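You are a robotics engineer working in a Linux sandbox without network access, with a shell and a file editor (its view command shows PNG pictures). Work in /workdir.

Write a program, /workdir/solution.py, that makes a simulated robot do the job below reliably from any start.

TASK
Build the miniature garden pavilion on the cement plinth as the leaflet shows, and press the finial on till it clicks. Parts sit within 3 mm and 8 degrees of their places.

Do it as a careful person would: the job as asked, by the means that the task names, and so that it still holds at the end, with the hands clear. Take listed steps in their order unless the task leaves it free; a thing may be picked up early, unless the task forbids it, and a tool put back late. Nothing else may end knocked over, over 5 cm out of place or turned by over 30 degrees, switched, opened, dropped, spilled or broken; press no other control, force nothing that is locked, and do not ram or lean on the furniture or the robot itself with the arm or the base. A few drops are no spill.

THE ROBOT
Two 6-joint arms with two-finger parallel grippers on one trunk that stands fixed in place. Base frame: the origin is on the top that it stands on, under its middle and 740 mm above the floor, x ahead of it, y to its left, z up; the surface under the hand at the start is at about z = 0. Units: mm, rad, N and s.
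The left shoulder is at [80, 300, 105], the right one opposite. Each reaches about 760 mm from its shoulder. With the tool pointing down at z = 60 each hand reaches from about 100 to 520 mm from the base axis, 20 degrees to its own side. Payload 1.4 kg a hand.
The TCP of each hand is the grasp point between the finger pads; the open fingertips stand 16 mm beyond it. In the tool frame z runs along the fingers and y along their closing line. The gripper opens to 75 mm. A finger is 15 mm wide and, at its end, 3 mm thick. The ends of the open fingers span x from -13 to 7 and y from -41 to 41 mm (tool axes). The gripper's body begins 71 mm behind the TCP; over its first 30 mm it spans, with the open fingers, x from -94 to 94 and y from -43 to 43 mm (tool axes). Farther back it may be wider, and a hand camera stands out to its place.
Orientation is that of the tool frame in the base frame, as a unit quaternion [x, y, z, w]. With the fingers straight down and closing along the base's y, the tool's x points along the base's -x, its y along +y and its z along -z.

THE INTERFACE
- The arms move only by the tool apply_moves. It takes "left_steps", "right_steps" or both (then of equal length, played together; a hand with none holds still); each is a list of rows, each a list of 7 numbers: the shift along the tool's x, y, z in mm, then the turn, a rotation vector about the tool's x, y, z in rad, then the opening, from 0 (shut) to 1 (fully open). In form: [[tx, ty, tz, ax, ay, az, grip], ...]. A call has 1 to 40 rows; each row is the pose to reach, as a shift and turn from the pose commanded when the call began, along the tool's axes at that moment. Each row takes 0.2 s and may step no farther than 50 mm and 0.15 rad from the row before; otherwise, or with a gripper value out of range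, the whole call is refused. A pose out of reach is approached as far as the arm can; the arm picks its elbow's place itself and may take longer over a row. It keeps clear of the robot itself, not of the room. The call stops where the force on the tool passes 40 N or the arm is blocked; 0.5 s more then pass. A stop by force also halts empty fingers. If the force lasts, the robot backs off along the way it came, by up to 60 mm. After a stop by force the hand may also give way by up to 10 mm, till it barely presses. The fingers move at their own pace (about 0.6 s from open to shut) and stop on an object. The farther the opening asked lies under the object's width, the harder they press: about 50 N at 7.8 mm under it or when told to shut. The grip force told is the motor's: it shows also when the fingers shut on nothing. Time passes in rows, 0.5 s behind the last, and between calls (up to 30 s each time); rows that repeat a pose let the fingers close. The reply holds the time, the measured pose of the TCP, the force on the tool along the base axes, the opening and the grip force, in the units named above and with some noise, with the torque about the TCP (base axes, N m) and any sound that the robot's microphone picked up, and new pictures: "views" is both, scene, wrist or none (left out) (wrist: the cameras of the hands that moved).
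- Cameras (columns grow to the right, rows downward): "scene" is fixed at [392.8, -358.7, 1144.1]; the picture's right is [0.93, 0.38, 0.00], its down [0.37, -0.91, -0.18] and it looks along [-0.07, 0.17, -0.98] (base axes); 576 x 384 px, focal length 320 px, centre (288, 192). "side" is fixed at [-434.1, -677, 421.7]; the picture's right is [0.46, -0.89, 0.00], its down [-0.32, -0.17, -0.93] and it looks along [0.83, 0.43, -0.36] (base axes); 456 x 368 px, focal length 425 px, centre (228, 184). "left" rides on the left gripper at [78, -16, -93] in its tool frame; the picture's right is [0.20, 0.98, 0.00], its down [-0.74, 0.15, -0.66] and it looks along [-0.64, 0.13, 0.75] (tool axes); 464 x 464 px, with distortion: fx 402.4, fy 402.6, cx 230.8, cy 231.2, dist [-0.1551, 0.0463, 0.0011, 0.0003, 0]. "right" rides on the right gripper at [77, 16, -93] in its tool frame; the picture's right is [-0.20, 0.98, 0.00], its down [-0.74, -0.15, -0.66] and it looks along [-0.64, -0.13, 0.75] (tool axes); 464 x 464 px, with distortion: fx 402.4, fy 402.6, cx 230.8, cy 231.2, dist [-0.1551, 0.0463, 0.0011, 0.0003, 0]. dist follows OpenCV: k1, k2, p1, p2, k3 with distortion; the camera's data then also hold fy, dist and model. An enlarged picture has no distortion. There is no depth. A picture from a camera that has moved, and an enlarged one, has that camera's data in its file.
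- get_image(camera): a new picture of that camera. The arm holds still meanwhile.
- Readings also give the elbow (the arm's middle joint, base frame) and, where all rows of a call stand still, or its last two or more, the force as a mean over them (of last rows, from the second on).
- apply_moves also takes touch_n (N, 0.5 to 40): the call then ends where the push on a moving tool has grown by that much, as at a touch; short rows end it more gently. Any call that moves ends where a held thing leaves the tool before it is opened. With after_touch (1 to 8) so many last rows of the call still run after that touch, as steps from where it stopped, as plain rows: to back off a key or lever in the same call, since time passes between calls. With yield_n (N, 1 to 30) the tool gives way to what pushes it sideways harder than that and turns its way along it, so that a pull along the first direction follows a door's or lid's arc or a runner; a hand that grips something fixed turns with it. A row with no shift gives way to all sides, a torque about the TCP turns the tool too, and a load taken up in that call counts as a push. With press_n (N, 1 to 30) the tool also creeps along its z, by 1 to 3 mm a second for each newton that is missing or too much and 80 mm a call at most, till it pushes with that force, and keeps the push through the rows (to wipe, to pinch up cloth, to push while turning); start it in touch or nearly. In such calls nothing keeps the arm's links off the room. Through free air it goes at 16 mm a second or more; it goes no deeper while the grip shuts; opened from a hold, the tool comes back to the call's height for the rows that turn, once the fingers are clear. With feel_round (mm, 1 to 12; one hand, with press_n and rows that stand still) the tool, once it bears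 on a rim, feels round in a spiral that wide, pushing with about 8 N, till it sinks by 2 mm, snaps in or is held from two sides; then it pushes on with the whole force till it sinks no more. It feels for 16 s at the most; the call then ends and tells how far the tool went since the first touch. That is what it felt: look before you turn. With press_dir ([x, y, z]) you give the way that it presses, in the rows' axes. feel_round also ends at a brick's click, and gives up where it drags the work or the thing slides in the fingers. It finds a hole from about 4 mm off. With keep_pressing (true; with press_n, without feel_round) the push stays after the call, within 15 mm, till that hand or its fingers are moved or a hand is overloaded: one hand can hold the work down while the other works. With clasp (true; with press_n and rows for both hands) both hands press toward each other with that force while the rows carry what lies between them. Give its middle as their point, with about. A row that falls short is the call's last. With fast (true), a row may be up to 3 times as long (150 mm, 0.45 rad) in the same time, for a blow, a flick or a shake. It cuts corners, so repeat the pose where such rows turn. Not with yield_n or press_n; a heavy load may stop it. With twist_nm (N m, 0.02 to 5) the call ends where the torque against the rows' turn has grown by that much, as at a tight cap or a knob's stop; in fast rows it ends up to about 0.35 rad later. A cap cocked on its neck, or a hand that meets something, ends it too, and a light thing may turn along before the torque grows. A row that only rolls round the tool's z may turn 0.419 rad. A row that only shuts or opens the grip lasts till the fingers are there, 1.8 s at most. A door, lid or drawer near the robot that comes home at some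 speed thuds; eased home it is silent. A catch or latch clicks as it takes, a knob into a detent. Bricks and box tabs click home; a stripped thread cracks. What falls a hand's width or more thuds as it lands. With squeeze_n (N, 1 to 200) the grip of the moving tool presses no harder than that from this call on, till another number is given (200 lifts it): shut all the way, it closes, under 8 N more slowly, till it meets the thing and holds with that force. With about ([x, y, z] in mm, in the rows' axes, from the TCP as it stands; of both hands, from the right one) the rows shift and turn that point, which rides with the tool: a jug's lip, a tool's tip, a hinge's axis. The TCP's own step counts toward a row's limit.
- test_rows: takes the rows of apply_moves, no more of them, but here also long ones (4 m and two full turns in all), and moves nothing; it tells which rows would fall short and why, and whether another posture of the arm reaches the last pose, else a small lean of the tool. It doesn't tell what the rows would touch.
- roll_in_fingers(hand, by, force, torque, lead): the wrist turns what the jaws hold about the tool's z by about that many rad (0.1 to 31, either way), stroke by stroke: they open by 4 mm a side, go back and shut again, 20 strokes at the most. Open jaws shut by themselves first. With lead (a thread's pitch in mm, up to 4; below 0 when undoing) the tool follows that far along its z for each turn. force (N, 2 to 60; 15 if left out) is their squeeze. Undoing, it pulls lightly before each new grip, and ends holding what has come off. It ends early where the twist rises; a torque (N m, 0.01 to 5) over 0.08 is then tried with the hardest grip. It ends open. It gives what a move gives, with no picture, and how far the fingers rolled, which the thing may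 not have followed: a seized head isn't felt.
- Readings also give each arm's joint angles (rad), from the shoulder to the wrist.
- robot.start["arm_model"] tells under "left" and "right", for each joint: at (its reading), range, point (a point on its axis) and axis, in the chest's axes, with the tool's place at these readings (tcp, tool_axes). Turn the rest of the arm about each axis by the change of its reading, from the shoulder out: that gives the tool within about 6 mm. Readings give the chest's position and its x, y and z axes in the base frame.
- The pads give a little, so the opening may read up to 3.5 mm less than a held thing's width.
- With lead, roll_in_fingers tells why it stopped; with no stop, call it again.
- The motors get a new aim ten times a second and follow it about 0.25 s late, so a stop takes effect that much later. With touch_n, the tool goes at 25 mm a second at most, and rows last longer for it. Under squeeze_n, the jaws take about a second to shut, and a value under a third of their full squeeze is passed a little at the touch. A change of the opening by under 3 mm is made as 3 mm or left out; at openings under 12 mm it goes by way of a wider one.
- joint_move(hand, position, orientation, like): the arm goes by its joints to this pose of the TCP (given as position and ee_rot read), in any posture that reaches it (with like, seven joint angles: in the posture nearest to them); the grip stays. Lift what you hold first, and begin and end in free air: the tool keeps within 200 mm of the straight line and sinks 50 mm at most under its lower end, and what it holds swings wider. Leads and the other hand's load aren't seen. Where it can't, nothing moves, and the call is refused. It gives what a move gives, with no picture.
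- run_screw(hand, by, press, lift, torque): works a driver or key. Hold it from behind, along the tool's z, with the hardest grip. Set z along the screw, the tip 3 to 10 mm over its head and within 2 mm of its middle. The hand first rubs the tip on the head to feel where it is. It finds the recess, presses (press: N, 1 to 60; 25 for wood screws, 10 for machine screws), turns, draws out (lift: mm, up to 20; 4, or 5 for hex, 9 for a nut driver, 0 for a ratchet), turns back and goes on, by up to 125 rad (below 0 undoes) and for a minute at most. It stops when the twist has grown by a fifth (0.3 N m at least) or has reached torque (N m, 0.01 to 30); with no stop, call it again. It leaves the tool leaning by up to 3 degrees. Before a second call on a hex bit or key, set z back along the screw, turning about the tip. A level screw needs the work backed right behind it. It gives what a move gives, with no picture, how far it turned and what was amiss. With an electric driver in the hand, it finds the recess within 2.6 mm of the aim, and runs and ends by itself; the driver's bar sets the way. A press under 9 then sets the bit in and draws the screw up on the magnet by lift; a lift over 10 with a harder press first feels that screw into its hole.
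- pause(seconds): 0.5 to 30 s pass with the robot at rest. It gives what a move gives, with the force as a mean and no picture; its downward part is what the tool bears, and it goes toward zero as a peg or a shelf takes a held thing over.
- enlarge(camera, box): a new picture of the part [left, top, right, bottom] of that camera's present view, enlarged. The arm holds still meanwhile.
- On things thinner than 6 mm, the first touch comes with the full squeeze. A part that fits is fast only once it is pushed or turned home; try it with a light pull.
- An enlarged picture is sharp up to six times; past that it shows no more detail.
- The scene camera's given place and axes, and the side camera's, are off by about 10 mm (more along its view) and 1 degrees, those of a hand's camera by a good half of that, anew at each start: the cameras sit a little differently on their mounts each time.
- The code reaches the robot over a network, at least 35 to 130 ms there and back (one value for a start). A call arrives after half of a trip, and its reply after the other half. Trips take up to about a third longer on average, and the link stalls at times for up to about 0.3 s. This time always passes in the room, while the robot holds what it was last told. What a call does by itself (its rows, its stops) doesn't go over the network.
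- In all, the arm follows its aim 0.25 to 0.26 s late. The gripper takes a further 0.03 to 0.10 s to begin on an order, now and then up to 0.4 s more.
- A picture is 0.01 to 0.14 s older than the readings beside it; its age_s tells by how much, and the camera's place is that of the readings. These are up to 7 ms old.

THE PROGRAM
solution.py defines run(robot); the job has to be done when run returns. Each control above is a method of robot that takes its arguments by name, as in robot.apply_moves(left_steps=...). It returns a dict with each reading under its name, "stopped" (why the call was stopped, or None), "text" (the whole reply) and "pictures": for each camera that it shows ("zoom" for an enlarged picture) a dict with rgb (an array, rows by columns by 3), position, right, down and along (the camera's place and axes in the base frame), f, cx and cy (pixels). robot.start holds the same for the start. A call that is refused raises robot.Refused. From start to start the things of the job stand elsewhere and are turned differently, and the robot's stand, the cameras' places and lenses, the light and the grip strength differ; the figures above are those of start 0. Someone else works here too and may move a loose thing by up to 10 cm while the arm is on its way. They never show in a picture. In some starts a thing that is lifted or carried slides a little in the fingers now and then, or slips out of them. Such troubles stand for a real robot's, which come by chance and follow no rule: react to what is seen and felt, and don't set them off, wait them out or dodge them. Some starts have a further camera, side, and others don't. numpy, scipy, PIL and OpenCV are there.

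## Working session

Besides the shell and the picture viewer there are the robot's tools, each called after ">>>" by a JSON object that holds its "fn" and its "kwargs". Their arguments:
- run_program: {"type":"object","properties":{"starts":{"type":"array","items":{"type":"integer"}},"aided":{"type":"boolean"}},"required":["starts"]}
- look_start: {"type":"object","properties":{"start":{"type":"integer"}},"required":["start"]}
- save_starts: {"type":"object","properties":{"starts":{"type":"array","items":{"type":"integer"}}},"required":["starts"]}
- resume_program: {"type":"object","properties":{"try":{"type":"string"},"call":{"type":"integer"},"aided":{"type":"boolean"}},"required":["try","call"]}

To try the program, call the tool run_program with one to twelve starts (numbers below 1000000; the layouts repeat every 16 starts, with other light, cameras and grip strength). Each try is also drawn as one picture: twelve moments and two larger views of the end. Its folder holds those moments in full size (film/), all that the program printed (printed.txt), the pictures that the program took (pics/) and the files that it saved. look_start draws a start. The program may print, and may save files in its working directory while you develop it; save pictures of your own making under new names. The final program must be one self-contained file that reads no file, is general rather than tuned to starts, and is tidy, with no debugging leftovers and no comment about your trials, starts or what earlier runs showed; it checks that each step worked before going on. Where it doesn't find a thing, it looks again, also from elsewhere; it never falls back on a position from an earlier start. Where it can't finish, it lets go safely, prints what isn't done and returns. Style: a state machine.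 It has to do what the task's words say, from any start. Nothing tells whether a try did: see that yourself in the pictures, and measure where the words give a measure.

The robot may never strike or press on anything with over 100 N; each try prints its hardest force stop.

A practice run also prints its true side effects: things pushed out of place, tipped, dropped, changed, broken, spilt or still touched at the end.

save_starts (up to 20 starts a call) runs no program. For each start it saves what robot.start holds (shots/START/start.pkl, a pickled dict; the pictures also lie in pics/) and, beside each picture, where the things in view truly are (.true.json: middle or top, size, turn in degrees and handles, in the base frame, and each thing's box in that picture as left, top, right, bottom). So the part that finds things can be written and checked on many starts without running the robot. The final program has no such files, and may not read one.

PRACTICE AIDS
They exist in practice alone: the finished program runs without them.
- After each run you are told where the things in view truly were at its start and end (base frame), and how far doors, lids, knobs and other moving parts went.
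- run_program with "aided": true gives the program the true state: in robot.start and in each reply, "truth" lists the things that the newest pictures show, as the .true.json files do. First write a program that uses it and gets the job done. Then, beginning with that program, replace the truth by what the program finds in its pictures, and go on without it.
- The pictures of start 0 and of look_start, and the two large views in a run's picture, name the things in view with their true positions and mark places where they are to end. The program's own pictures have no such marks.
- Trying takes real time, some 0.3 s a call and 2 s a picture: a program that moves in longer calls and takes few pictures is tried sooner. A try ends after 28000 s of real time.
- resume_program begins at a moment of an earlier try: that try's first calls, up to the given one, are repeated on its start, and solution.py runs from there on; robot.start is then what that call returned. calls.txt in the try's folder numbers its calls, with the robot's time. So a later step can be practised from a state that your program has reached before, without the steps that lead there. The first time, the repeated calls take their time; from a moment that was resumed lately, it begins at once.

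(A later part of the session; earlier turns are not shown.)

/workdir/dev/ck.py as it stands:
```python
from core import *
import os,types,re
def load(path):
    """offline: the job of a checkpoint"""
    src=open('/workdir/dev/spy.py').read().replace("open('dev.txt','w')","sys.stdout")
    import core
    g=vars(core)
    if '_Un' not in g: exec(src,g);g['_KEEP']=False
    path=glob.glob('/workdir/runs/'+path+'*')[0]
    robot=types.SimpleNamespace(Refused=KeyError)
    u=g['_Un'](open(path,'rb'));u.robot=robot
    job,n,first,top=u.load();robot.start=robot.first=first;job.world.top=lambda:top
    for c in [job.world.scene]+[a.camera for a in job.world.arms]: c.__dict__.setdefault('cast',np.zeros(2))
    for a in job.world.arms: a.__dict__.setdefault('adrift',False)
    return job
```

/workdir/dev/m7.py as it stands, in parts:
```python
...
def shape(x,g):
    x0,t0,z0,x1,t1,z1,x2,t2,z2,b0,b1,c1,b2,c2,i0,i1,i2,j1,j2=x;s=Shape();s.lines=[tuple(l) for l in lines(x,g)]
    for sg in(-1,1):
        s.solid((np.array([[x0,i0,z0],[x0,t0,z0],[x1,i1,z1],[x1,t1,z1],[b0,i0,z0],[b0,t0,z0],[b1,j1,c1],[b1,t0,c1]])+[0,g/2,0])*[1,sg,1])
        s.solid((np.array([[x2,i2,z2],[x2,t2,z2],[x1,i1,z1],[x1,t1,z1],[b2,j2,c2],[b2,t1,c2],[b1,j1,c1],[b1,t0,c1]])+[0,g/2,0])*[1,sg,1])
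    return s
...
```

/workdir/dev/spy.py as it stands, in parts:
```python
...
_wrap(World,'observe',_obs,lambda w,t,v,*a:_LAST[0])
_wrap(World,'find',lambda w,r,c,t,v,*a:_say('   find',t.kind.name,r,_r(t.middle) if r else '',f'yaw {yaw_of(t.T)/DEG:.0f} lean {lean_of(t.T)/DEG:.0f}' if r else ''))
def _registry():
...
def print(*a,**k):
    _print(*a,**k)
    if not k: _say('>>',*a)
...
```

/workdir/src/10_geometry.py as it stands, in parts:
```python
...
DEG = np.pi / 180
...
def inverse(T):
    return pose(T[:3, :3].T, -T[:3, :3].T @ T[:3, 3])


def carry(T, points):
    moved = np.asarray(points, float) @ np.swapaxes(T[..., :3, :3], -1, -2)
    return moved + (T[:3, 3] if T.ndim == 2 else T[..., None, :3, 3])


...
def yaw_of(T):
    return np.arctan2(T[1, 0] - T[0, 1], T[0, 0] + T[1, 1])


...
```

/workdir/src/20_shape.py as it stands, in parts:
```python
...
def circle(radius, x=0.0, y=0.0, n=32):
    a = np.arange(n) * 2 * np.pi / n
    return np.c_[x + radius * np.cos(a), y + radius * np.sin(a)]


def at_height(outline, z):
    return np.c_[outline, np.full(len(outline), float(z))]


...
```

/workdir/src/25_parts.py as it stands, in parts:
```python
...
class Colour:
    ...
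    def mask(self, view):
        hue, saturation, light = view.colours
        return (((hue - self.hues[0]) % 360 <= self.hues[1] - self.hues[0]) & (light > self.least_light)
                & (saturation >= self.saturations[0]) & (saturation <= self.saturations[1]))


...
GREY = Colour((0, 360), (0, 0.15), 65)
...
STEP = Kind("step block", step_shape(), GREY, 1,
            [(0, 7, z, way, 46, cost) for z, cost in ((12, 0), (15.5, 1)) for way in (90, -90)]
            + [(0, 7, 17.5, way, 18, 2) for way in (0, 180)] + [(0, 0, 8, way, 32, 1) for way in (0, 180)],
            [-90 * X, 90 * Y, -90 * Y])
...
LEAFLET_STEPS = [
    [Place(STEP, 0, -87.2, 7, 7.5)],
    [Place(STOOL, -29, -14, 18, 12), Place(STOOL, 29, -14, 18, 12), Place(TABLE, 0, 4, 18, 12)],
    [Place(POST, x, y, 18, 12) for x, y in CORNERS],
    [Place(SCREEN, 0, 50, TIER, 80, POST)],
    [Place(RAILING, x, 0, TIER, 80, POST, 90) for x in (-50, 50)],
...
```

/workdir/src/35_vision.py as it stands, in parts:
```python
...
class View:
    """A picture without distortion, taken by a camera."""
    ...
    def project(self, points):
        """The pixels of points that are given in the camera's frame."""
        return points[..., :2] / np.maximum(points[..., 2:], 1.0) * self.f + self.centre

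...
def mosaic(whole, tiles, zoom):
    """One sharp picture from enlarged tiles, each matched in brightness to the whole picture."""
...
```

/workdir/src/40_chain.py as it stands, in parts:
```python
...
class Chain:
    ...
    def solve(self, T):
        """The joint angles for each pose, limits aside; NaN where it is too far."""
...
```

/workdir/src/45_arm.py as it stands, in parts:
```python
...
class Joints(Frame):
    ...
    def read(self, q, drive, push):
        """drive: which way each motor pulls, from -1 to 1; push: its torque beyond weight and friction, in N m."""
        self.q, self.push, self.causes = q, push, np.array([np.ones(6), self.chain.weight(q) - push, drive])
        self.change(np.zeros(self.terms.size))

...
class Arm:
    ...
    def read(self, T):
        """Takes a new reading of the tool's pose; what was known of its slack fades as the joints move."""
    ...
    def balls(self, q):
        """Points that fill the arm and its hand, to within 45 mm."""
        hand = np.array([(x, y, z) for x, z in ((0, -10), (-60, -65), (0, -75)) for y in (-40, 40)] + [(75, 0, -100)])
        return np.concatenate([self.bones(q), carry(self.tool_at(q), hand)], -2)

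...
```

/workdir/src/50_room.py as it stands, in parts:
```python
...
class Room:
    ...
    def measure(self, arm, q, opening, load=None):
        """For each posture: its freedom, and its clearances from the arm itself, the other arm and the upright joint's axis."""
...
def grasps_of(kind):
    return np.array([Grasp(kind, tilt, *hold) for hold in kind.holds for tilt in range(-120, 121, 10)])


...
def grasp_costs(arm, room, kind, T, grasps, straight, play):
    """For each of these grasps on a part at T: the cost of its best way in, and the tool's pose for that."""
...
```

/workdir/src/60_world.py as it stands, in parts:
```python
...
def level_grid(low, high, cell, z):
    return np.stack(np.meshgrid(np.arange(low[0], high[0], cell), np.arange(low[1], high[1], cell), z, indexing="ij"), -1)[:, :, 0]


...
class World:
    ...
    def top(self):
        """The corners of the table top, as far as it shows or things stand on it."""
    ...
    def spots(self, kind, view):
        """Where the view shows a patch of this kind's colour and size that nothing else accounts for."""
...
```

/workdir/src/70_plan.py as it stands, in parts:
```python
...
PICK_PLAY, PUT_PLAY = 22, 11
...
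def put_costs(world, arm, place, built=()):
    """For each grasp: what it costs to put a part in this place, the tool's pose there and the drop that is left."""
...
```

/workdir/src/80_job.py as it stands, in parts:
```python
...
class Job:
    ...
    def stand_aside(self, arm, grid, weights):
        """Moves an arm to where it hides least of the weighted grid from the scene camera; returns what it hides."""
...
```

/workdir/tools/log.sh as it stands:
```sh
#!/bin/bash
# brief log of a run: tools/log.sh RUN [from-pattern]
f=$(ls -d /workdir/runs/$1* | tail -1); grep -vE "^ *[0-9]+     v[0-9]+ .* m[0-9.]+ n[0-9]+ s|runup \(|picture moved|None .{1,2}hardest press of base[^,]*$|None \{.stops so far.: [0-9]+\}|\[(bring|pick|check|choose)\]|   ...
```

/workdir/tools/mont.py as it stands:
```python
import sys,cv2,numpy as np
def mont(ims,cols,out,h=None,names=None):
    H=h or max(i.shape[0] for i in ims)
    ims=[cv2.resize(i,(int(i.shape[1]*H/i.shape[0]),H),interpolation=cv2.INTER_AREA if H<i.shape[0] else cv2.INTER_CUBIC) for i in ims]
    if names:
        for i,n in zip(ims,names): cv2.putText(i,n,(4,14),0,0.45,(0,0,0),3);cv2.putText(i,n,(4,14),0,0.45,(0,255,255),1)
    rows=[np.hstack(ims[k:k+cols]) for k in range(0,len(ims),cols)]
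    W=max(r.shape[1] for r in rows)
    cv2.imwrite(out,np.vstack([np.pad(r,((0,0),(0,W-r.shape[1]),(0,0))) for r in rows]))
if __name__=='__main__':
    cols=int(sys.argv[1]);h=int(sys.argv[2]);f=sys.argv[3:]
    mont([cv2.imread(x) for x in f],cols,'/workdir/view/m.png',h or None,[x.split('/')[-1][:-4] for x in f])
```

```bash
cd /workdir; sed -i "s/_wrap(World,'find',lambda w,r,c,t,v,\*a:/_wrap(World,'find',lambda w,r,c,t,v,*a,**k:/" dev/spy.py; tools/log.sh 037_start69 . | head -30; cd dev; ls ../runs/037_start69 | grep ck | head -5; cat > t_x.py <<'E'
from ck import *
np.set_printoptions(precision=1,suppress=True,linewidth=170)
import glob
c=sorted(glob.glob('/workdir/runs/037_start69/ck*choose*'))[0].split('runs/')[1]
j=load(c);w=j.world
for t in w.things: print(t.kind.name,t.known,t.middle,round(yaw_of(t.T)/DEG))
part=[p for p in w.parts if p.kind is STEP][0];place=LEAFLET_STEPS[0][0]
G=grasps_of(STEP)
for a in w.arms:
    room=w.room(a);room.cramped[0]=36
    c,tools=grasp_costs(a,room,STEP,part.T,G,4,PICK_PLAY)
    p=put_costs(w,a,place)[0]
    print(a.side,'pick',[(k//25,G[k].tilt,round(c[k],1),round(room.measure(a,a.solve(tools[k]),75)[1][0])) for k in np.flatnonzero(np.isfinite(c))])
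    print(a.side,'put',[(k//25,G[k].tilt,round(p[k],1)) for k in np.flatnonzero(np.isfinite(p))])
E
python3 t_x.py | sed 's/np.int64//g;s/np.float64//g'; cat ../src/40_chain.py | sed -n '18,136p'
```

```text
 0 [fold_arms] t=0 call=0
 6 [survey] t=17 call=5
 19 find leaflet True (637.1 270.2 132.5) yaw -91 lean 0
 21 find plinth True (211.6 -109.1 15.0) yaw 171 lean 0
 21 find parts holder True (235.2 156.8 9.0) yaw -65 lean 0
 22 find large roof True (438.1 -180.5 32.0) yaw 20 lean 0
 24 find beam frame True (435.9 141.7 6.0) yaw -22 lean 0
 25 find small roof True (263.1 -480.6 24.5) yaw 33 lean 0
 31 find step block False 
 37 find step block False 
 38 find miniature table True (255.7 -266.9 18.5) yaw -7 lean 0
 39 find finial True (297.1 -356.6 7.0) yaw 47 lean 97
 40 find drum stool True (547.2 -335.8 12.5) yaw -6 lean 0
 41 find drum stool True (432.2 -430.5 12.5) yaw -7 lean 0
 50 v19 finial False m0.48 n25 (1.00 0.75)
 53 find step block False 
 57 find step block False 
 58 find finial True (296.6 -356.6 7.0) yaw 47 lean 97
 70 find step block False 
 75 find step block True (106.3 159.1 22.9) yaw -107 lean 90
 79 >> choose: neither hand can bring the step block to its place
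 79 [recover] t=62 call=75
 79 [survey] t=62 call=75
 88 v40 step block False m0.21 n38 (0.96 0.16)
 93 find step block False 
 97 find step block False 
 104 v52 finial False m0.50 n26 (1.00 0.75)
 106 find step block False 
 109 find step block False 
 110 find finial True (296.6 -357.0 7.0) yaw 47 lean 97
ck0000_fold_arms.pkl
ck0005_survey.pkl
ck0072_choose.pkl
ck0075_recover.pkl
ck0075_survey.pkl
leaflet True [642.6 269.  132.5] -91
plinth True [ 213. -105.   15.] 171
parts holder True [233.4 160.6   9. ] -65
large roof True [ 436.2 -179.3   32. ] 20
beam frame True [434.9 142.2   6. ] -22
small roof True [ 262.4 -480.4   24.5] 33
lattice screen True [276.  180.5  41. ] -65
grooved post True [154.6 223.2  56.1] -65
grooved post True [179.9 168.8  56. ] -65
grooved post True [205.3 114.4  56. ] -65
grooved post True [230.7  60.   56. ] -65
low railing True [214.7 212.6  22. ] -65
low railing True [261.2 112.9  22. ] -65
step block True [106.3 159.1  22.9] -107
miniature table True [ 255.2 -266.8   18.5] -7
finial True [ 296.6 -356.5    7. ] 47
drum stool True [ 546.7 -335.9   12.5] -5
drum stool True [ 431.9 -430.8   12.5] -6
left pick [((6), -100, (3.4), 4), ((6), -90, (3.4), 0), ((6), -80, (3.4), -6)]
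left put []
right pick []
right put [((3), 10, (4.1)), ((3), 20, (4.3))]
class Chain:
    """One upright joint, three that swing in one plane and a wrist whose two axes meet."""

    def __init__(self, start, side):
        model = start["arm_model"][side]
        self.limits = np.array(model["range"])[JOINTS]
        self.limits[0] = np.clip(self.limits[0], -115 * DEG, 115 * DEG)
        self.points = np.array(model["point"])[JOINTS] + start["chest position"]
        self.axes = np.array([unit(a) for a in np.array(model["axis"])[JOINTS]])
        zero = self.links(-np.array(model["at"])[JOINTS])
        tool = zero[5] @ pose(np.array(model["tool_axes"]).T, np.array(model["tcp"]) + start["chest position"])
        self.axes = np.array([T[:3, :3] @ a for T, a in zip(zero, self.axes)]).round()
        self.points = np.array([carry(T, p) for T, p in zip(zero, self.points)])
        self.points[:, 1] = self.points[0, 1]
        self.points[3:, 0], self.points[4:, 2] = self.points[3:6:2, 0].mean(), self.points[4:, 2].mean()
        self.tool = pose(tool[:3, :3].round(), tool[:3, 3])
        self.base, self.wrist = self.points[0], carry(inverse(self.tool), self.points[5])
        forearm = self.points[3] - self.points[2]
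        self.crook = np.arctan2(forearm[0], forearm[2])

    def links(self, q):
        """How each link has moved from where it is with all joints at zero."""
        moved = [np.eye(4)]
        for k, (axis, point) in enumerate(zip(self.axes, self.points)):
            R = spin(axis, q[..., k])
            moved.append(moved[-1] @ pose(R, point - R @ point))
        return np.stack(moved[1:], -3)

    def forward(self, q):
        return self.links(q)[..., 5, :, :] @ self.tool

    def jacobian(self, q, point=None):
        """The shift and turn of the TCP, or of another point, for each joint and along the base's axes."""
        links = self.links(q)
        axes = np.einsum("kij,kj->ki", links[:, :3, :3], self.axes)
        points = np.einsum("kij,kj->ki", links[:, :3, :3], self.points) + links[:, :3, 3]
        point = (links[5] @ self.tool)[:3, 3] if point is None else point
        return np.vstack([np.cross(axes, point - points).T, axes.T])

    def weight(self, q):
        """About what torque the arm's own weight puts on each joint, in N m."""
        links, P = self.links(q), self.points
        masses = [(1, (P[1] + P[2]) / 2, 1.3), (2, (P[2] + P[3]) / 2, 1.1), (3, P[4], 0.45), (4, P[5], 0.4), (5, carry(self.tool, -90 * Z), 0.7)]
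        return sum(-0.00981 * kg * self.jacobian(q, carry(links[k], point))[2] * (np.arange(6) <= k) for k, point, kg in masses)

    def solve(self, T):
        """The joint angles for each pose, limits aside; NaN where it is too far."""
        wrist = T[..., :3, :3] @ self.wrist + T[..., :3, 3] - self.base
        bearing, side = np.arctan2(wrist[..., 1], wrist[..., 0]), self.axes[4, 0]
        M = spin(Z, -bearing) @ T[..., :3, :3] @ self.tool[:3, :3].T
        pitch = np.arctan2(side * M[..., 0, 1], side * M[..., 2, 1])
        upper, fore, last = np.linalg.norm(np.diff(self.points[1:5], axis=0), axis=1)
        shoulder = self.points[1] - self.base
        out = np.hypot(wrist[..., 0], wrist[..., 1]) - shoulder[0] - last * np.sin(pitch)
        up = wrist[..., 2] - shoulder[2] - last * np.cos(pitch)
        cosine = (out ** 2 + up ** 2 - upper ** 2 - fore ** 2) / (2 * upper * fore)
        bend = np.arccos(np.where(np.abs(cosine) < 1, cosine, np.nan))
        lean = np.arctan2(out, up) - np.arctan2(fore * np.sin(bend), upper + fore * np.cos(bend))
        return np.stack([bearing * self.axes[0, 2], lean, bend - self.crook, wrapped(pitch - lean - bend + self.crook),
                         np.arccos(np.clip(M[..., 1, 1], -1, 1)),
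                         np.arctan2(side * M[..., 1, 0], -side * M[..., 1, 2])], -1)

    def outreach(self, q):
        """How far the wrist stands out from the upright joint's axis; near that axis the arm would swing wildly."""
        lengths = np.linalg.norm(np.diff(self.points[1:5], axis=0), axis=1)
        leans = np.cumsum(q[..., 1:4], -1) + [0, self.crook, 0]
        return self.points[1, 0] - self.base[0] + np.sin(leans) @ lengths

    def strain(self, q):
        """What a posture costs: little in the middle of the joints' ranges, infinity at their ends."""
        room = np.minimum(q - self.limits[:, 0], self.limits[:, 1] - q) / DEG
        room[..., ELBOW] = np.minimum(room[..., ELBOW], (q[..., ELBOW] + self.crook) / DEG / 2 - 4)
        room[..., 4] = room[..., 4] / 3 - 2
        room = np.nan_to_num(room, nan=-1)
        return np.where(room.min(-1) > 3, (12 / np.maximum(room, 3) ** 1.3).sum(-1), np.inf)

    def bones(self, q):
        """Points along the links, from the shoulder to the gripper's motor; the links are 45 mm thick around them."""
        links, P = self.links(q), self.points
        motor = carry(self.tool, self.wrist + Z * 50)
        spans = [(1, P[1], P[2], 7), (2, P[2] - 50 * X, P[3], 8), (3, P[3], P[4] - 30 * X, 3), (5, P[5], motor, 2)]
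        return np.concatenate([carry(links[..., k, :, :], np.linspace(a, b, n)) for k, a, b, n in spans], -2)


FINGER_FRONT = np.array([(6.3, 0.0, 16), (6.5, 0.8, -11), (6.4, 2.9, -46), (6.4, 3.6, -58)])
FINGER_OUTSIDE = np.array([(6.3, 2.9, 16), (6.5, 7.5, -11), (6.4, 21.9, -46), (6.4, 27, -58)])
FINGER_BACK = np.array([(-4.2, 0, 16), (-17.2, 0.1, 2.5), (-52.6, 2.5, -36), (-94, 3.6, -52)])


@lru_cache(maxsize=None)
def gripper_shape(opening):
    """The fingers, with the edges that the hand's own camera sees, and the body behind them."""
    shape = Shape().filler(rectangle(106, max(90, opening + 56), -41, 0), -101, -56)
    for side in -1, 1:
        front, outside, back = [(line + Y * opening / 2) * [1, side, 1] for line in (FINGER_FRONT, FINGER_OUTSIDE, FINGER_BACK)]
        shape.stroke(np.vstack([outside[2::-1], front[:3]])).stroke(np.vstack([front[:1], back[:3]]))
        for k in range(3):
            shape.solid(front[k:k + 2], outside[k:k + 2], back[k:k + 2], back[k:k + 2] + 3 * side * Y)
    return shape


@lru_cache(maxsize=None)
def gripper_cloud(opening, camera_side):
    """Points on the gripper and its camera, and for each the least of Room.MARGINS that it has to keep."""
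    def along(line, step):
        return np.vstack([np.linspace(a, b, int(length(b - a) / step) + 2) for a, b in zip(line, line[1:])])

    def box(low, high, counts):
        grid = np.stack(np.meshgrid(*map(np.linspace, low, high, counts)), -1).reshape(-1, 3)
        return grid[((grid == low) | (grid == high)).any(1)]

    thick = FINGER_BACK + [[0, 3, 0], [0, 5, 0], [0, 14, 0], [0, 22, 0]]
    lines = [FINGER_FRONT, FINGER_OUTSIDE, FINGER_BACK, thick, (FINGER_FRONT + FINGER_BACK) / 2, (FINGER_OUTSIDE + thick) / 2]
    finger = np.vstack([along(line, 7) for line in lines]) + Y * opening / 2
    body = box((-94, -45, -101), (12, 45, -62), (6, 5, 2))
    camera = np.vstack([carry(pose(spin(Y, -41 * DEG), (88, 0, -106)), box((-17, -17, -17), (17, 17, 17), (3, 3, 3))),
                        along(np.array([(0, 0, -115), (70, 0, -115)]), 18)])
    points = np.vstack([finger, finger * [1, -1, 1], body, camera + Y * 16 * camera_side])
    return points, (np.arange(len(points)) >= 2 * len(finger)).astype(int)
```

```bash
cd /workdir; ls runs/037_start69/v*.jpg | sed 's|.*/||' | tr '\n' ' '; grep -E "step" runs/037_start69/dev.txt | head -30 | cut -c1-110; python3 - <<'E'
import cv2,glob,numpy as np
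fs=[f for f in sorted(glob.glob('/workdir/runs/037_start69/v*.jpg')) if cv2.imread(f).shape[1]>1000][:4]
print(fs)
ims=[cv2.resize(cv2.imread(f)[100:1000,300:1300],None,fx=.6,fy=.6,interpolation=cv2.INTER_AREA) for f in fs[:3]]
cv2.imwrite('/workdir/view/m.png',np.hstack(ims))
E
```

```text
v003.jpg v014.jpg v015.jpg v016.jpg v017.jpg v019.jpg v026.jpg v028.jpg v034.jpg v040.jpg v052.jpg v059.jpg v061.jpg v067.jpg v072.jpg v074.jpg v084.jpg v092.jpg v098.jpg v104.jpg v114.jpg v122.jpg v128.jpg v134.jpg v136.jpg v138.jpg   31    find step block False  
  37    find step block False  
  53    find step block False  
  57    find step block False  
  70    find step block False  
  75     v34 step block m0.55 n59 s1 (0.0 -0.7 -0.3 -2.5 -1.1 -0.0)
  75    find step block True (106.3 159.1 22.9) yaw -107 lean 90
  79 >> choose: neither hand can bring the step block to its place
  88     v40 step block False m0.21 n38 (0.96 0.16)
  93    find step block False  
  97    find step block False  
 106    find step block False  
 109    find step block False  
 121    find step block False  
 126     v67 step block m0.58 n62 s1 (-0.0 -0.1 -0.5 -1.8 -0.9 -0.0)
 126    find step block True (108.0 159.9 22.9) yaw -109 lean 90
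 129 >> choose: neither hand can bring the step block to its place
 138     v74 step block False m0.23 n16 (0.60 0.89)
 142    find step block False  
 146    find step block False  
 158    find step block False  
 161    find step block False  
 174    find step block False  
 180     v98 step block m0.61 n62 s1 (-0.0 -0.7 -0.4 -0.3 -1.1 -0.0)
 180    find step block True (105.0 156.5 22.9) yaw -108 lean 90
 183 >> choose: neither hand can bring the step block to its place
 192     v104 step block False m0.20 n39 (0.99 0.13)
 196    find step block False  
 199    find step block False  
 211    find step block False  
['/workdir/runs/037_start69/v003.jpg', '/workdir/runs/037_start69/v019.jpg', '/workdir/runs/037_start69/v028.jpg', '/workdir/runs/037_start69/v040.jpg']
```

View /workdir/view/m.png

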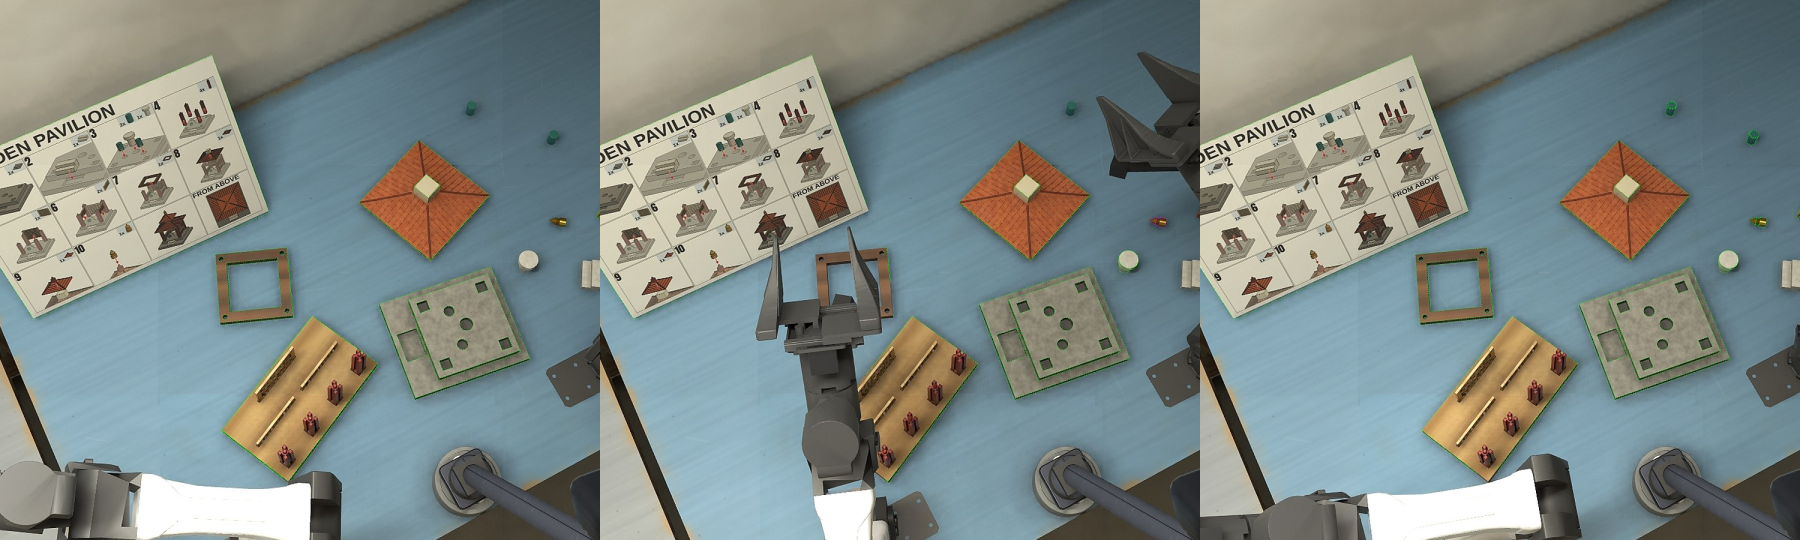

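```bash
cd /workdir; cat src/35_vision.py
```

```text
# ----------------------------------------------------------------------------
# Vision: a shape's pose is found by laying its edges on those of a picture.
# ----------------------------------------------------------------------------

def told_pose(picture):
    return pose(nearest_rotation(np.array([picture[k] for k in ("right", "down", "along")], float).T), picture["position"])


class Camera(Frame):
    """cast: by how much its colours are off, going by the blue of the table top in its first picture."""
    BLUE = np.array([-0.245, -0.135])

    def __init__(self, belief, parent, local, covariance, picture):
        super().__init__(belief, parent, local, covariance)
        logs = np.log(cv2.blur(np.ascontiguousarray(picture["rgb"]), (5, 5)).reshape(-1, 3) + 8.0)
        off = -np.diff(logs[logs[:, 1] > 4.3]) - self.BLUE
        blue = off[(np.abs(off) < 0.16).all(1)]
        self.cast = np.median(blue, 0) if len(blue) > 0.03 * len(logs) else np.zeros(2)


class View:
    """A picture without distortion, taken by a camera."""
    MARGIN = 60

    def __init__(self, picture, camera):
        self.camera, self.f, self.centre = camera, picture["f"], np.array([picture["cx"], picture["cy"]]) - 0.5
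        self.rgb = np.ascontiguousarray(picture["rgb"])
        self.size = np.array(self.rgb.shape[1::-1])
        self.image = cv2.GaussianBlur(np.log(self.rgb.astype(np.float32) + 25), (0, 0), 0.8)
        self.grain = float(np.median(np.linalg.norm(self.image[2::3, ::3] - self.image[:-2:3, ::3], axis=2))) / 2
        self._coarse, self._masks = {}, {}

    @cached_property
    def colours(self):
        """Each pixel's hue in degrees, its saturation and its brightness."""
        rgb = cv2.GaussianBlur(self.rgb.astype(np.float32), (0, 0), 0.8)
        red, green, blue = cv2.split(np.log(rgb + 8))
        saturation, hue = cv2.cartToPolar(red - green - float(self.camera.cast[0] + 0.01),
                                          green - blue - float(self.camera.cast[1] + 0.06), angleInDegrees=True)
        return hue, saturation, rgb[..., 1]

    def mask(self, colour):
        if colour not in self._masks:
            self._masks[colour] = colour.mask(self).astype(np.float32)
        return self._masks[colour]

    def project(self, points):
        """The pixels of points that are given in the camera's frame."""
        return points[..., :2] / np.maximum(points[..., 2:], 1.0) * self.f + self.centre

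    def at(self, image, points):
        """What an image of this view holds at these points of the room; 0 outside of it."""
        pixels = self.project(carry(inverse(self.camera.T), np.atleast_2d(points))).astype(np.float32)
        pixels = pixels.reshape(len(pixels), -1, 2)
        return cv2.remap(image, pixels, None, cv2.INTER_LINEAR).reshape(np.shape(points)[:-1])

    def contains(self, pixels, border=4):
        return ((pixels > border) & (pixels < self.size - 1 - border)).all(-1)

    def edge_offsets(self, pixels, normals, reach):
        """For each pixel: how far along its normal edges of the same direction lie, and how sure each is."""
        steps = np.arange(-reach - 2, reach + 3)
        along = normals[:, ::-1] * [1, -1]
        strips = []
        for side in -2, 0, 2:
            at = (pixels[:, None] + normals[:, None] * steps[:, None] + side * along[:, None]).astype(np.float32)
            strips.append(cv2.remap(self.image, at[..., 0], at[..., 1], cv2.INTER_LINEAR, borderMode=cv2.BORDER_REPLICATE))
        mean = sum(strips) / 3
        across = np.linalg.norm(mean[:, 2:] - mean[:, :-2], axis=2) / 2
        lengthwise = np.linalg.norm(strips[2] - strips[0], axis=2)[:, 2:-2] / 4
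        a, b, c = across[:, :-2], across[:, 1:-1], across[:, 2:]
        floor = 0.005 + 1.2 * self.grain
        peak = (b >= a) & (b > c) & (b > floor) & (lengthwise < 0.5 * b + self.grain)
        offsets = steps[2:-2] + np.clip(0.5 * (a - c) / np.minimum(a - 2 * b + c, -1e-9), -1, 1)
        return offsets, np.where(peak, np.minimum(np.sqrt(b / (5 * floor)), 1), 0)

    def coarse_edges(self, shrink):
        """Smooth maps of the edges in 12 directions, on a grid that is shrink pixels wide."""
        if shrink not in self._coarse:
            small = cv2.resize(self.image, None, fx=1 / shrink, fy=1 / shrink, interpolation=cv2.INTER_AREA)
            gx, gy = cv2.Sobel(small, cv2.CV_32F, 1, 0) / 8, cv2.Sobel(small, cv2.CV_32F, 0, 1) / 8
            maps = []
            for a in np.arange(12) * np.pi / 12:
                across = np.linalg.norm(gx * np.cos(a) + gy * np.sin(a), axis=2)
                along = np.linalg.norm(gy * np.cos(a) - gx * np.sin(a), axis=2)
                edge = np.sqrt(np.clip((across - 1.5 * along - 0.5 * self.grain) / 0.08, 0, 1))
                maps.append(cv2.GaussianBlur(edge, (0, 0), 0.8) - 0.7 * cv2.GaussianBlur(edge, (0, 0), 4))
            self._coarse[shrink] = np.pad(np.array(maps, np.float32), [(0, 0)] + [(self.MARGIN, self.MARGIN)] * 2)
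        return self._coarse[shrink]


class Sight:
    """A shape in a view. T: its pose in the camera's frame, expected with this covariance.
    beside, before: (shape, pose, halo) of what may hide it, in its own frame and in the camera's."""
    EDGE_NOISE = 1.5

    def __init__(self, view, shape, T, covariance, beside=(), before=()):
        self.view, self.shape, self.beside, self.before = view, shape, beside, before
        self.T, self.expected, self.covariance, self.firmness = T, T, covariance, np.linalg.inv(covariance)

    def showing(self, points):
        """Which of these points of the shape the camera can see."""
        back, seen = inverse(self.T), carry(self.T, points)
        keep = np.flatnonzero(self.view.contains(self.view.project(seen)) & (seen[:, 2] > 15))
        covers = [(self.shape, np.eye(4), -0.12), *self.beside] + [(s, back @ T, halo) for s, T, halo in self.before]
        for shape, T, halo in covers:
            into = inverse(T)
            keep = keep[~shape.hides(carry(into, points[keep]), carry(into, back[:3, 3]), halo)]
        return keep

    def sample(self, step=5.0):
        """Spreads points over the edges that show."""
        lines = self.shape.edges(inverse(self.T)[:3, 3])
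        ends = self.view.project(carry(self.T, lines))
        span = np.linalg.norm(ends[:, 1] - ends[:, 0], axis=1) + 1e-9
        marks = np.r_[0, np.cumsum(np.minimum(span, 1500) * (carry(self.T, lines)[..., 2] > 15).all(1))]
        at = np.arange(step / 2, marks[-1], step)
        line = np.searchsorted(marks, at) - 1
        points = lines[line, 0] + (lines[line, 1] - lines[line, 0]) * ((at - marks[line]) / np.diff(marks)[line])[:, None]
        keep = self.showing(points)
        self.points = points[keep]
        self.normals = ((ends[:, 1] - ends[:, 0]) / span[:, None])[line[keep], ::-1] * [-1, 1]
        return len(keep)

    def pixels(self):
        return self.view.project(carry(self.T, self.points))

    def rates(self, directions):
        """How the points move along these picture directions as the pose changes."""
        Q = carry(self.T, self.points)
        g = np.c_[directions, -(directions * Q[:, :2]).sum(1) / Q[:, 2]] * self.view.f / Q[:, 2:] @ self.T[:3, :3]
        return np.c_[g, np.cross(self.points, g)]

    def refine(self, widths):
        """Fits the pose to ever nearer edges. support: the share of the shape's edges that the picture bears out."""
        self.support, self.information, self.pull = 0.0, np.zeros((6, 6)), np.zeros(6)
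        for width in widths:
            if self.sample() < 6:
                return
            start, rows = self.pixels(), np.arange(len(self.points))
            offsets, sureness = self.view.edge_offsets(start, self.normals, int(2.5 * width) + 1)
            for last in False, False, False, False, True:
                left = offsets - ((self.pixels() - start) * self.normals).sum(1)[:, None]
                weights = sureness / (1 + (left / width) ** 2) ** 2
                best, J = weights.argmax(1), self.rates(self.normals)
                weighted = J.T * weights[rows, best] / max(self.EDGE_NOISE, width) ** 2
                self.information, self.pull = weighted @ J, weighted @ left[rows, best]
                if not last:
                    self.T = nudge(self.T, np.linalg.solve(self.information + self.firmness,
                                                           self.pull + self.firmness @ gap(self.T, self.expected)))
            self.support = float((sureness / (1 + (left / 1.6) ** 2) ** 2).max(1).mean())

    @property
    def strain(self):
        off = gap(self.expected, self.T)
        return float(off @ self.firmness @ off)

    def shares(self, colour):
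        """How much of what faces the camera is in sight, and how much of that has this colour."""
        skin = self.shape.skin
        seen = skin[self.showing(skin)]
        if len(seen) < 3:
            return 0.0, 0.0
        facing = (~self.shape.hides(skin, inverse(self.T)[:3, 3])).sum()
        return len(seen) / facing, float(self.view.at(self.view.mask(colour), carry(self.view.camera.T @ self.T, seen)).mean())

    def is_of(self, colour):
        """Whether the shape is there: by its edges alone, or by them and its colour."""
        return self.merit > 0.62 or self.merit > 0.45 and self.shares(colour)[1] > 0.2

    def apartness(self, colour):
        """How much of what lies right around the shape has another colour."""
        outline = cv2.convexHull(self.view.project(carry(self.T, self.shape.corners)).astype(np.int32))
        ring = cv2.fillConvexPoly(cv2.polylines(np.zeros(self.view.size[::-1], np.uint8), [outline], True, 1, 16), outline, 0)
        return 1 - cv2.mean(self.view.mask(colour), ring)[0]

    def guesses(self, draws):
        """Poses that lay the shape's edges on edges of the picture, each with its score, the best first."""
        if self.sample(7.0) < 8:
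            return []
        keep = np.linspace(0, len(self.points) - 1, min(len(self.points), 200)).astype(int)
        self.points, self.normals = self.points[keep], self.normals[keep]
        pixels, C = self.pixels(), self.covariance
        J = np.stack([self.rates(np.tile(d, (len(keep), 1))) for d in np.eye(2)], 1)
        slide = J.mean(0)
        S = slide @ C @ slide.T + np.eye(2)
        gain = C @ slide.T @ np.linalg.inv(S)
        shrink = 3 if np.ptp(pixels, axis=0).max() > 130 else 2
        reach = np.minimum(np.ceil(3 * np.sqrt(np.diag(S)) / shrink), View.MARGIN - 2).astype(int) + 1
        grid = np.stack(np.meshgrid(*[np.arange(-r, r + 1) for r in reach]), -1)
        unlikely = 0.004 * np.einsum("...i,ij,...j", grid * shrink, np.linalg.inv(S), grid * shrink)
        windows = np.lib.stride_tricks.sliding_window_view(self.view.coarse_edges(shrink), grid.shape[:2], axis=(1, 2))
        layer = np.round(np.arctan2(self.normals[:, 1], self.normals[:, 0]) * 12 / np.pi).astype(int) % 12
        random, root, found = np.random.default_rng(0), np.linalg.cholesky(C), []
        for k in range(draws):
            later = k > draws // 2
            change = (found[k % 5][1] if later else 0) + root @ random.normal(size=6) * (0.4 if later else 1.1) * (k > 0)
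            change -= gain @ slide @ change
            cells = np.round((pixels + J @ change + 0.5) / shrink - 0.5).astype(int) + View.MARGIN - reach
            cells = np.clip(cells, 0, np.array(windows.shape[2:0:-1]) - 1)
            score = windows[layer, cells[:, 1], cells[:, 0]].mean(0) - unlikely
            best = np.unravel_index(score.argmax(), score.shape)
            found = sorted(found + [(score[best], change + gain @ (grid[best] * shrink))], key=lambda each: -each[0])
        chosen = []
        for score, change in found:
            if all(((J @ (change - other)) ** 2).sum(1).mean() > 9 for _, other in chosen):
                chosen.append((score, change))
        return [(score, nudge(self.T, change)) for score, change in chosen]

    def blur(self):
        """By how many pixels the edges may lie off where they are expected."""
        J = self.rates(self.normals)
        return np.sqrt(np.einsum("ni,ij,nj->", J, self.covariance, J) / len(J))

    @property
    def merit(self):
        return self.support * min(len(self.points) / 12, 1) - 0.003 * self.strain

    @property
    def evidence(self):
        """Unlike merit, this does not gain from a pose in which faint edges would be hidden."""
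        return (self.support - 0.15) * len(self.points)

    def search(self, count=3, draws=50):
        """Finds the pose, from as far as it may be."""
        if self.sample() >= 6 and self.blur() > 1.5:
            tried = []
            for self.T in [self.T] + [T for _, T in self.guesses(draws)[:count]]:
                self.refine((4.0, 2.2, 1.2))
                tried.append((self.merit, self.T))
            self.T = max(tried, key=lambda each: each[0])[1]
        self.refine((1.8, 1.2))
        return self


def box_around(whole, seen, radius):
    """The part of a camera's picture that shows a ball, whose middle is given in the camera's frame."""
    size = np.array(whole["rgb"].shape[1::-1])
    part = size * np.clip(2 * radius * whole["f"] / seen[2] / size.min(), 1 / 8, 1)
    corner = np.clip(seen[:2] / seen[2] * whole["f"] + [whole["cx"], whole["cy"]] - part / 2, 0, size - part)
    return np.r_[corner, corner + part].astype(int).tolist()


def mosaic(whole, tiles, zoom):
    """One sharp picture from enlarged tiles, each matched in brightness to the whole picture."""
    size = tuple(zoom * np.array(whole["rgb"].shape[1::-1]))
    plain = cv2.resize(whole["rgb"], size, interpolation=cv2.INTER_CUBIC)
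    sharp = dict(whole, rgb=plain.copy(), **{key: whole[key] * zoom for key in ("f", "cx", "cy")})
    for tile in tiles:
        scale = sharp["f"] / tile["f"]
        M = np.c_[scale * np.eye(2), [sharp[c] - 0.5 - scale * (tile[c] - 0.5) for c in ("cx", "cy")]]
        laid = cv2.warpAffine(tile["rgb"], M, size, flags=cv2.INTER_CUBIC, borderMode=cv2.BORDER_REPLICATE)
        inside = cv2.warpAffine(np.ones(tile["rgb"].shape[:2], np.uint8), M, size, flags=cv2.INTER_NEAREST) > 0
        gain = np.median((plain[inside][::7] + 1.0) / (laid[inside][::7] + 1.0))
        sharp["rgb"][inside] = np.clip(laid[inside] * gain, 0, 255)
    return sharp
```

```bash
cd /workdir; ls runs/037_start69/pics | head -40 | tr '\n' ' '; cat runs/037_start69/pics/$(ls runs/037_start69/pics | grep json | sed -n 8p); head -24 runs/037_start69/calls.txt | cut -c1-110; ls dev/t_*.py | tr '\n' ' '; cat dev/core.py
```

```text
000_left.json 000_left.png 000_right.json 000_right.png 000_scene.json 000_scene.png 000_side.json 000_side.png 007_scene.json 007_scene.png 011_scene.json 011_scene.png 012_zoom.json 012_zoom.png 013_zoom.json 013_zoom.png 014_zoom.json 014_zoom.png 015_zoom.json 015_zoom.png 016_zoom.json 016_zoom.png 017_zoom.json 017_zoom.png 018_zoom.json 018_zoom.png 019_zoom.json 019_zoom.png 020_zoom.json 020_zoom.png 021_zoom.json 021_zoom.png 023_zoom.json 023_zoom.png 024_zoom.json 024_zoom.png 025_zoom.json 025_zoom.png 026_zoom.json 026_zoom.png {"position": [-76.1, 258.7, 1464.2], "right": [-0.4714, -0.8819, 0.0], "down": [-0.8332, 0.4453, -0.3277], "along": [0.289, -0.1545, -0.9448], "f": 1500.5, "cx": 825.3, "cy": 192.0, "age_s": 0.036}1 7.5 s apply_moves
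2 8.3 s joint_move
3 15.9 s apply_moves
4 16.6 s joint_move
5 16.7 s get_image
6 20.1 s apply_moves
7 23.7 s apply_moves
8 23.8 s get_image
9 23.9 s enlarge
10 24.0 s enlarge
11 24.1 s enlarge
12 24.1 s enlarge
13 24.2 s enlarge
14 24.3 s enlarge
15 24.3 s enlarge
16 24.4 s enlarge
17 24.5 s enlarge
18 30.6 s enlarge
19 30.9 s enlarge
20 31.2 s enlarge
21 31.7 s enlarge
22 32.3 s enlarge
23 32.7 s enlarge
24 33.6 s enlarge
dev/t_65.py dev/t_67.py dev/t_apart.py dev/t_body.py dev/t_body2.py dev/t_body3.py dev/t_body4.py dev/t_cal.py dev/t_cast.py dev/t_cast2.py dev/t_chain.py dev/t_col.py dev/t_drag.py dev/t_edge.py dev/t_find.py dev/t_find2.py dev/t_find3.py dev/t_home.py dev/t_mount.py dev/t_p10.py dev/t_plan.py dev/t_post.py dev/t_pull.py dev/t_route.py dev/t_w.py dev/t_x.py import glob,sys,pickle,json,time
sys.path.insert(0,'/workdir/tools')
from mont import mont
for _f in sorted(glob.glob('/workdir/src/[0-9]*.py')):
    exec(compile(open(_f).read(),_f,'exec'))
def draw(sights,scale=1,view=None,crop=None,colour=(0,255,0)):
    v=view or sights[0].view
    im=cv2.resize(v.rgb[:,:,::-1].copy(),None,fx=scale,fy=scale,interpolation=cv2.INTER_AREA if scale<1 else cv2.INTER_CUBIC);P=[]
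    for s in sights:
        s=Sight(s.view,s.shape,s.T,s.covariance,s.beside,s.before);s.sample(3/scale)
        for p in ((s.pixels()+.5)*scale-.5): im[int(np.clip(round(p[1]),0,im.shape[0]-1)),int(np.clip(round(p[0]),0,im.shape[1]-1))]=colour;P.append(p)
    if crop is not None and P:
        P=np.array(P);c=(P.min(0)+P.max(0))/2;h=np.ptp(P,axis=0).max()/2+crop;im=cv2.getRectSubPix(im,(int(2*h),int(2*h)),tuple(map(float,c)))
    return im
```

```bash
cd /workdir/dev; cat > pics.py <<'E'
from ck import *
from PIL import Image
def pic(run,n):
    f=glob.glob(f'/workdir/runs/{run}/pics/{n:03d}_*.json')[0];p=json.load(open(f));p['rgb']=np.array(Image.open(f[:-4]+'png').convert('RGB'));return p
E
cat > t_x.py <<'E'
from pics import *
np.set_printoptions(precision=2,suppress=True,linewidth=170)
R='037_start69'
j=load(R+'/ck0072');w=j.world
v=View(mosaic(pic(R,11),[pic(R,n) for n in range(12,21)],3),w.scene)
step=[p for p in w.parts if p.kind is STEP][0];step.known=False
print(w.top(),w.scene.cast)
for a in w.arms: print(a.q/DEG)
print(w.spots(STEP,v))
p=v.project(carry(inverse(w.scene.T),np.array([192,-353,10.]))).astype(int);print(p)
c=lambda im:cv2.resize(im[p[1]-90:p[1]+90,p[0]-90:p[0]+90],None,fx=3,fy=3)
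print([x[p[1]-3:p[1]+3,p[0]-3:p[0]+3].mean() for x in v.colours])
cv2.imwrite('../view/m.png',np.hstack([c(v.rgb[:,:,::-1]),c(np.dstack([(v.mask(GREY)*255).astype(np.uint8)]*3))]))
E
python3 t_x.py; sed -n '/^class Colour/,/^def /p' ../src/25_parts.py | head -40
```

```text
[[ -50.   -740.  ]
 [ 744.36  530.  ]] [0.03 0.07]
[-67.18 -30.81 109.47 -20.67  91.72  -0.63]
[-38.68 -21.18  91.65 -55.04  89.31  -0.42]
[[ 120.03 -640.63   10.  ]
 [ 279.93  489.83   10.  ]
 [ 454.7  -194.39   10.  ]
 [ 239.02  434.05   10.  ]
 [  75.4   385.71   10.  ]]
[1284  555]
[np.float32(140.31427), np.float32(0.014744456), np.float32(145.14624)]
class Colour:
    def __init__(self, hues, saturations, least_light=0):
        self.hues, self.saturations, self.least_light = hues, saturations, least_light

    def is_like(self, other):
        return all(a[0] < b[1] and b[0] < a[1] for a, b in ((self.hues, other.hues), (self.saturations, other.saturations)))

    def mask(self, view):
        hue, saturation, light = view.colours
        return (((hue - self.hues[0]) % 360 <= self.hues[1] - self.hues[0]) & (light > self.least_light)
                & (saturation >= self.saturations[0]) & (saturation <= self.saturations[1]))


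TOP = Colour((197, 245), (0.12, 0.6))
GREY = Colour((0, 360), (0, 0.15), 65)
GREEN = Colour((140, 197), (0.25, 9))
RED = Colour((-20, 40), (0.22, 9))
ORANGE = Colour((15, 46), (0.38, 9))
BROWN = Colour((0, 55), (0.11, 0.55))
PINE = Colour((45, 80), (0.18, 9))
GOLD = Colour((62, 100), (0.3, 9))


class Kind:
    """turns: how often it looks the same in a turn about z (ROUND: always).
    holds: where it can be pinched, as the first arguments of Grasp.
    lying: the turns, in degrees, that take it from upright to the other ways in which it lies still."""

    def __init__(self, name, shape, colour, turns, holds=(), lying=()):
        self.name, self.shape, self.colour, self.turns, self.holds = name, shape, colour, turns, holds
        self.rests = [shape.resting(turn(vector * DEG)) for vector in (0 * Z, *lying)]

    def equals(self, T):
        return T @ flat_pose(0, 0, 0, np.arange(self.turns) * 2 * np.pi / self.turns)

    def yaws(self, rest, last):
        """The turns on the top that are worth trying in a search, around the last one; the leaflet faces the robot."""
        middle, half = (-90 * DEG, 45) if self is LEAFLET else (last, 180 / self.turns if lean_of(rest) < 0.1 else 180)
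        return middle + np.arange(-half, half + 1, 15 if self.shape.radius < 60 else 7.5) * DEG
```

View /workdir/view/m.png

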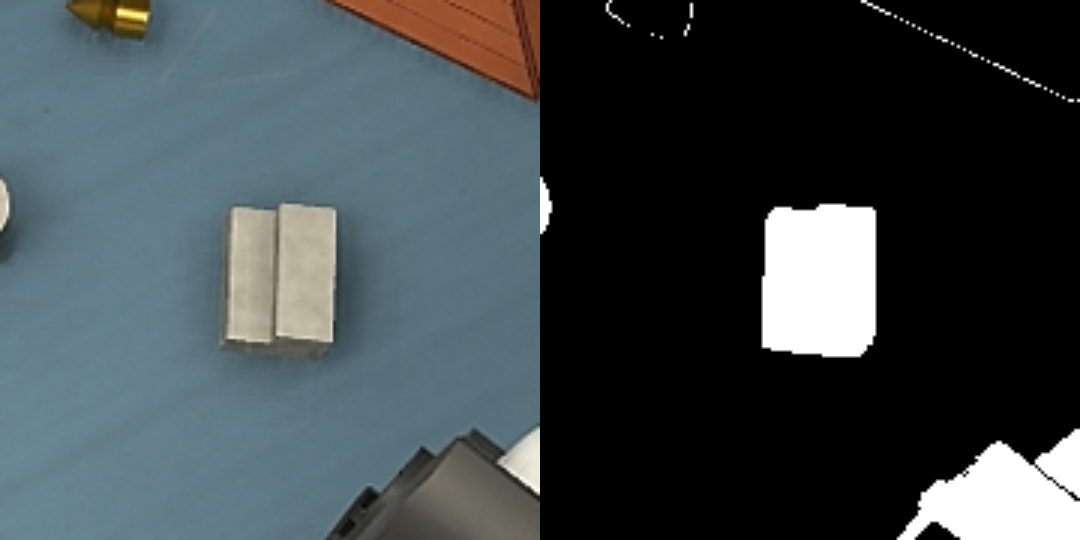

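```bash
cd /workdir/dev; cat > t_x.py <<'E'
from pics import *
np.set_printoptions(precision=2,suppress=True,linewidth=170)
R='037_start69'
j=load(R+'/ck0072');w=j.world
v=View(mosaic(pic(R,11),[pic(R,n) for n in range(12,21)],3),w.scene)
step=[p for p in w.parts if p.kind is STEP][0];step.known=False
grid = level_grid(*(w.top() + [[100, 30], [-50, -30]]), 25, 20).reshape(-1, 3)
def go(arm,q): arm.joints.read(q,np.zeros(6),np.zeros(6))
j.go=go
for a in w.arms: go(a,a.HOME)
for a in w.arms: j.stand_aside(a,grid,np.ones(len(grid)));print(a.q/DEG)
print(w.spots(STEP,v))
im=v.rgb[:,:,::-1].copy();back=inverse(w.scene.T)
disc = at_height(circle(42, n=12), 0) @ back[:3, :3]
for a in w.arms:
    for b in a.balls(a.q): cv2.polylines(im,[cv2.convexHull(v.project(carry(back,b+disc)).astype(np.int32))],True,(0,255,0))
for s,T in w.fixtures:
    for c in s.solids: cv2.polylines(im,[cv2.convexHull(v.project(carry(back@T,c)).astype(np.int32))],True,(0,0,255))
for s in w.spots(STEP,v): cv2.circle(im,tuple(v.project(carry(back,s)).astype(int).tolist()),12,(255,0,255),3)
cv2.imwrite('../view/m.png',cv2.resize(im,None,fx=.75,fy=.75,interpolation=cv2.INTER_AREA))
E
python3 t_x.py
```

```text
[-57.54 -20.76  91.16   1.34  90.     0.  ]
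[-67.6  -30.94 110.34 -21.93  90.     0.  ]
[[ 454.7  -194.39   10.  ]
 [  79.12  381.99   10.  ]
 [ 112.59  196.06   10.  ]]
```

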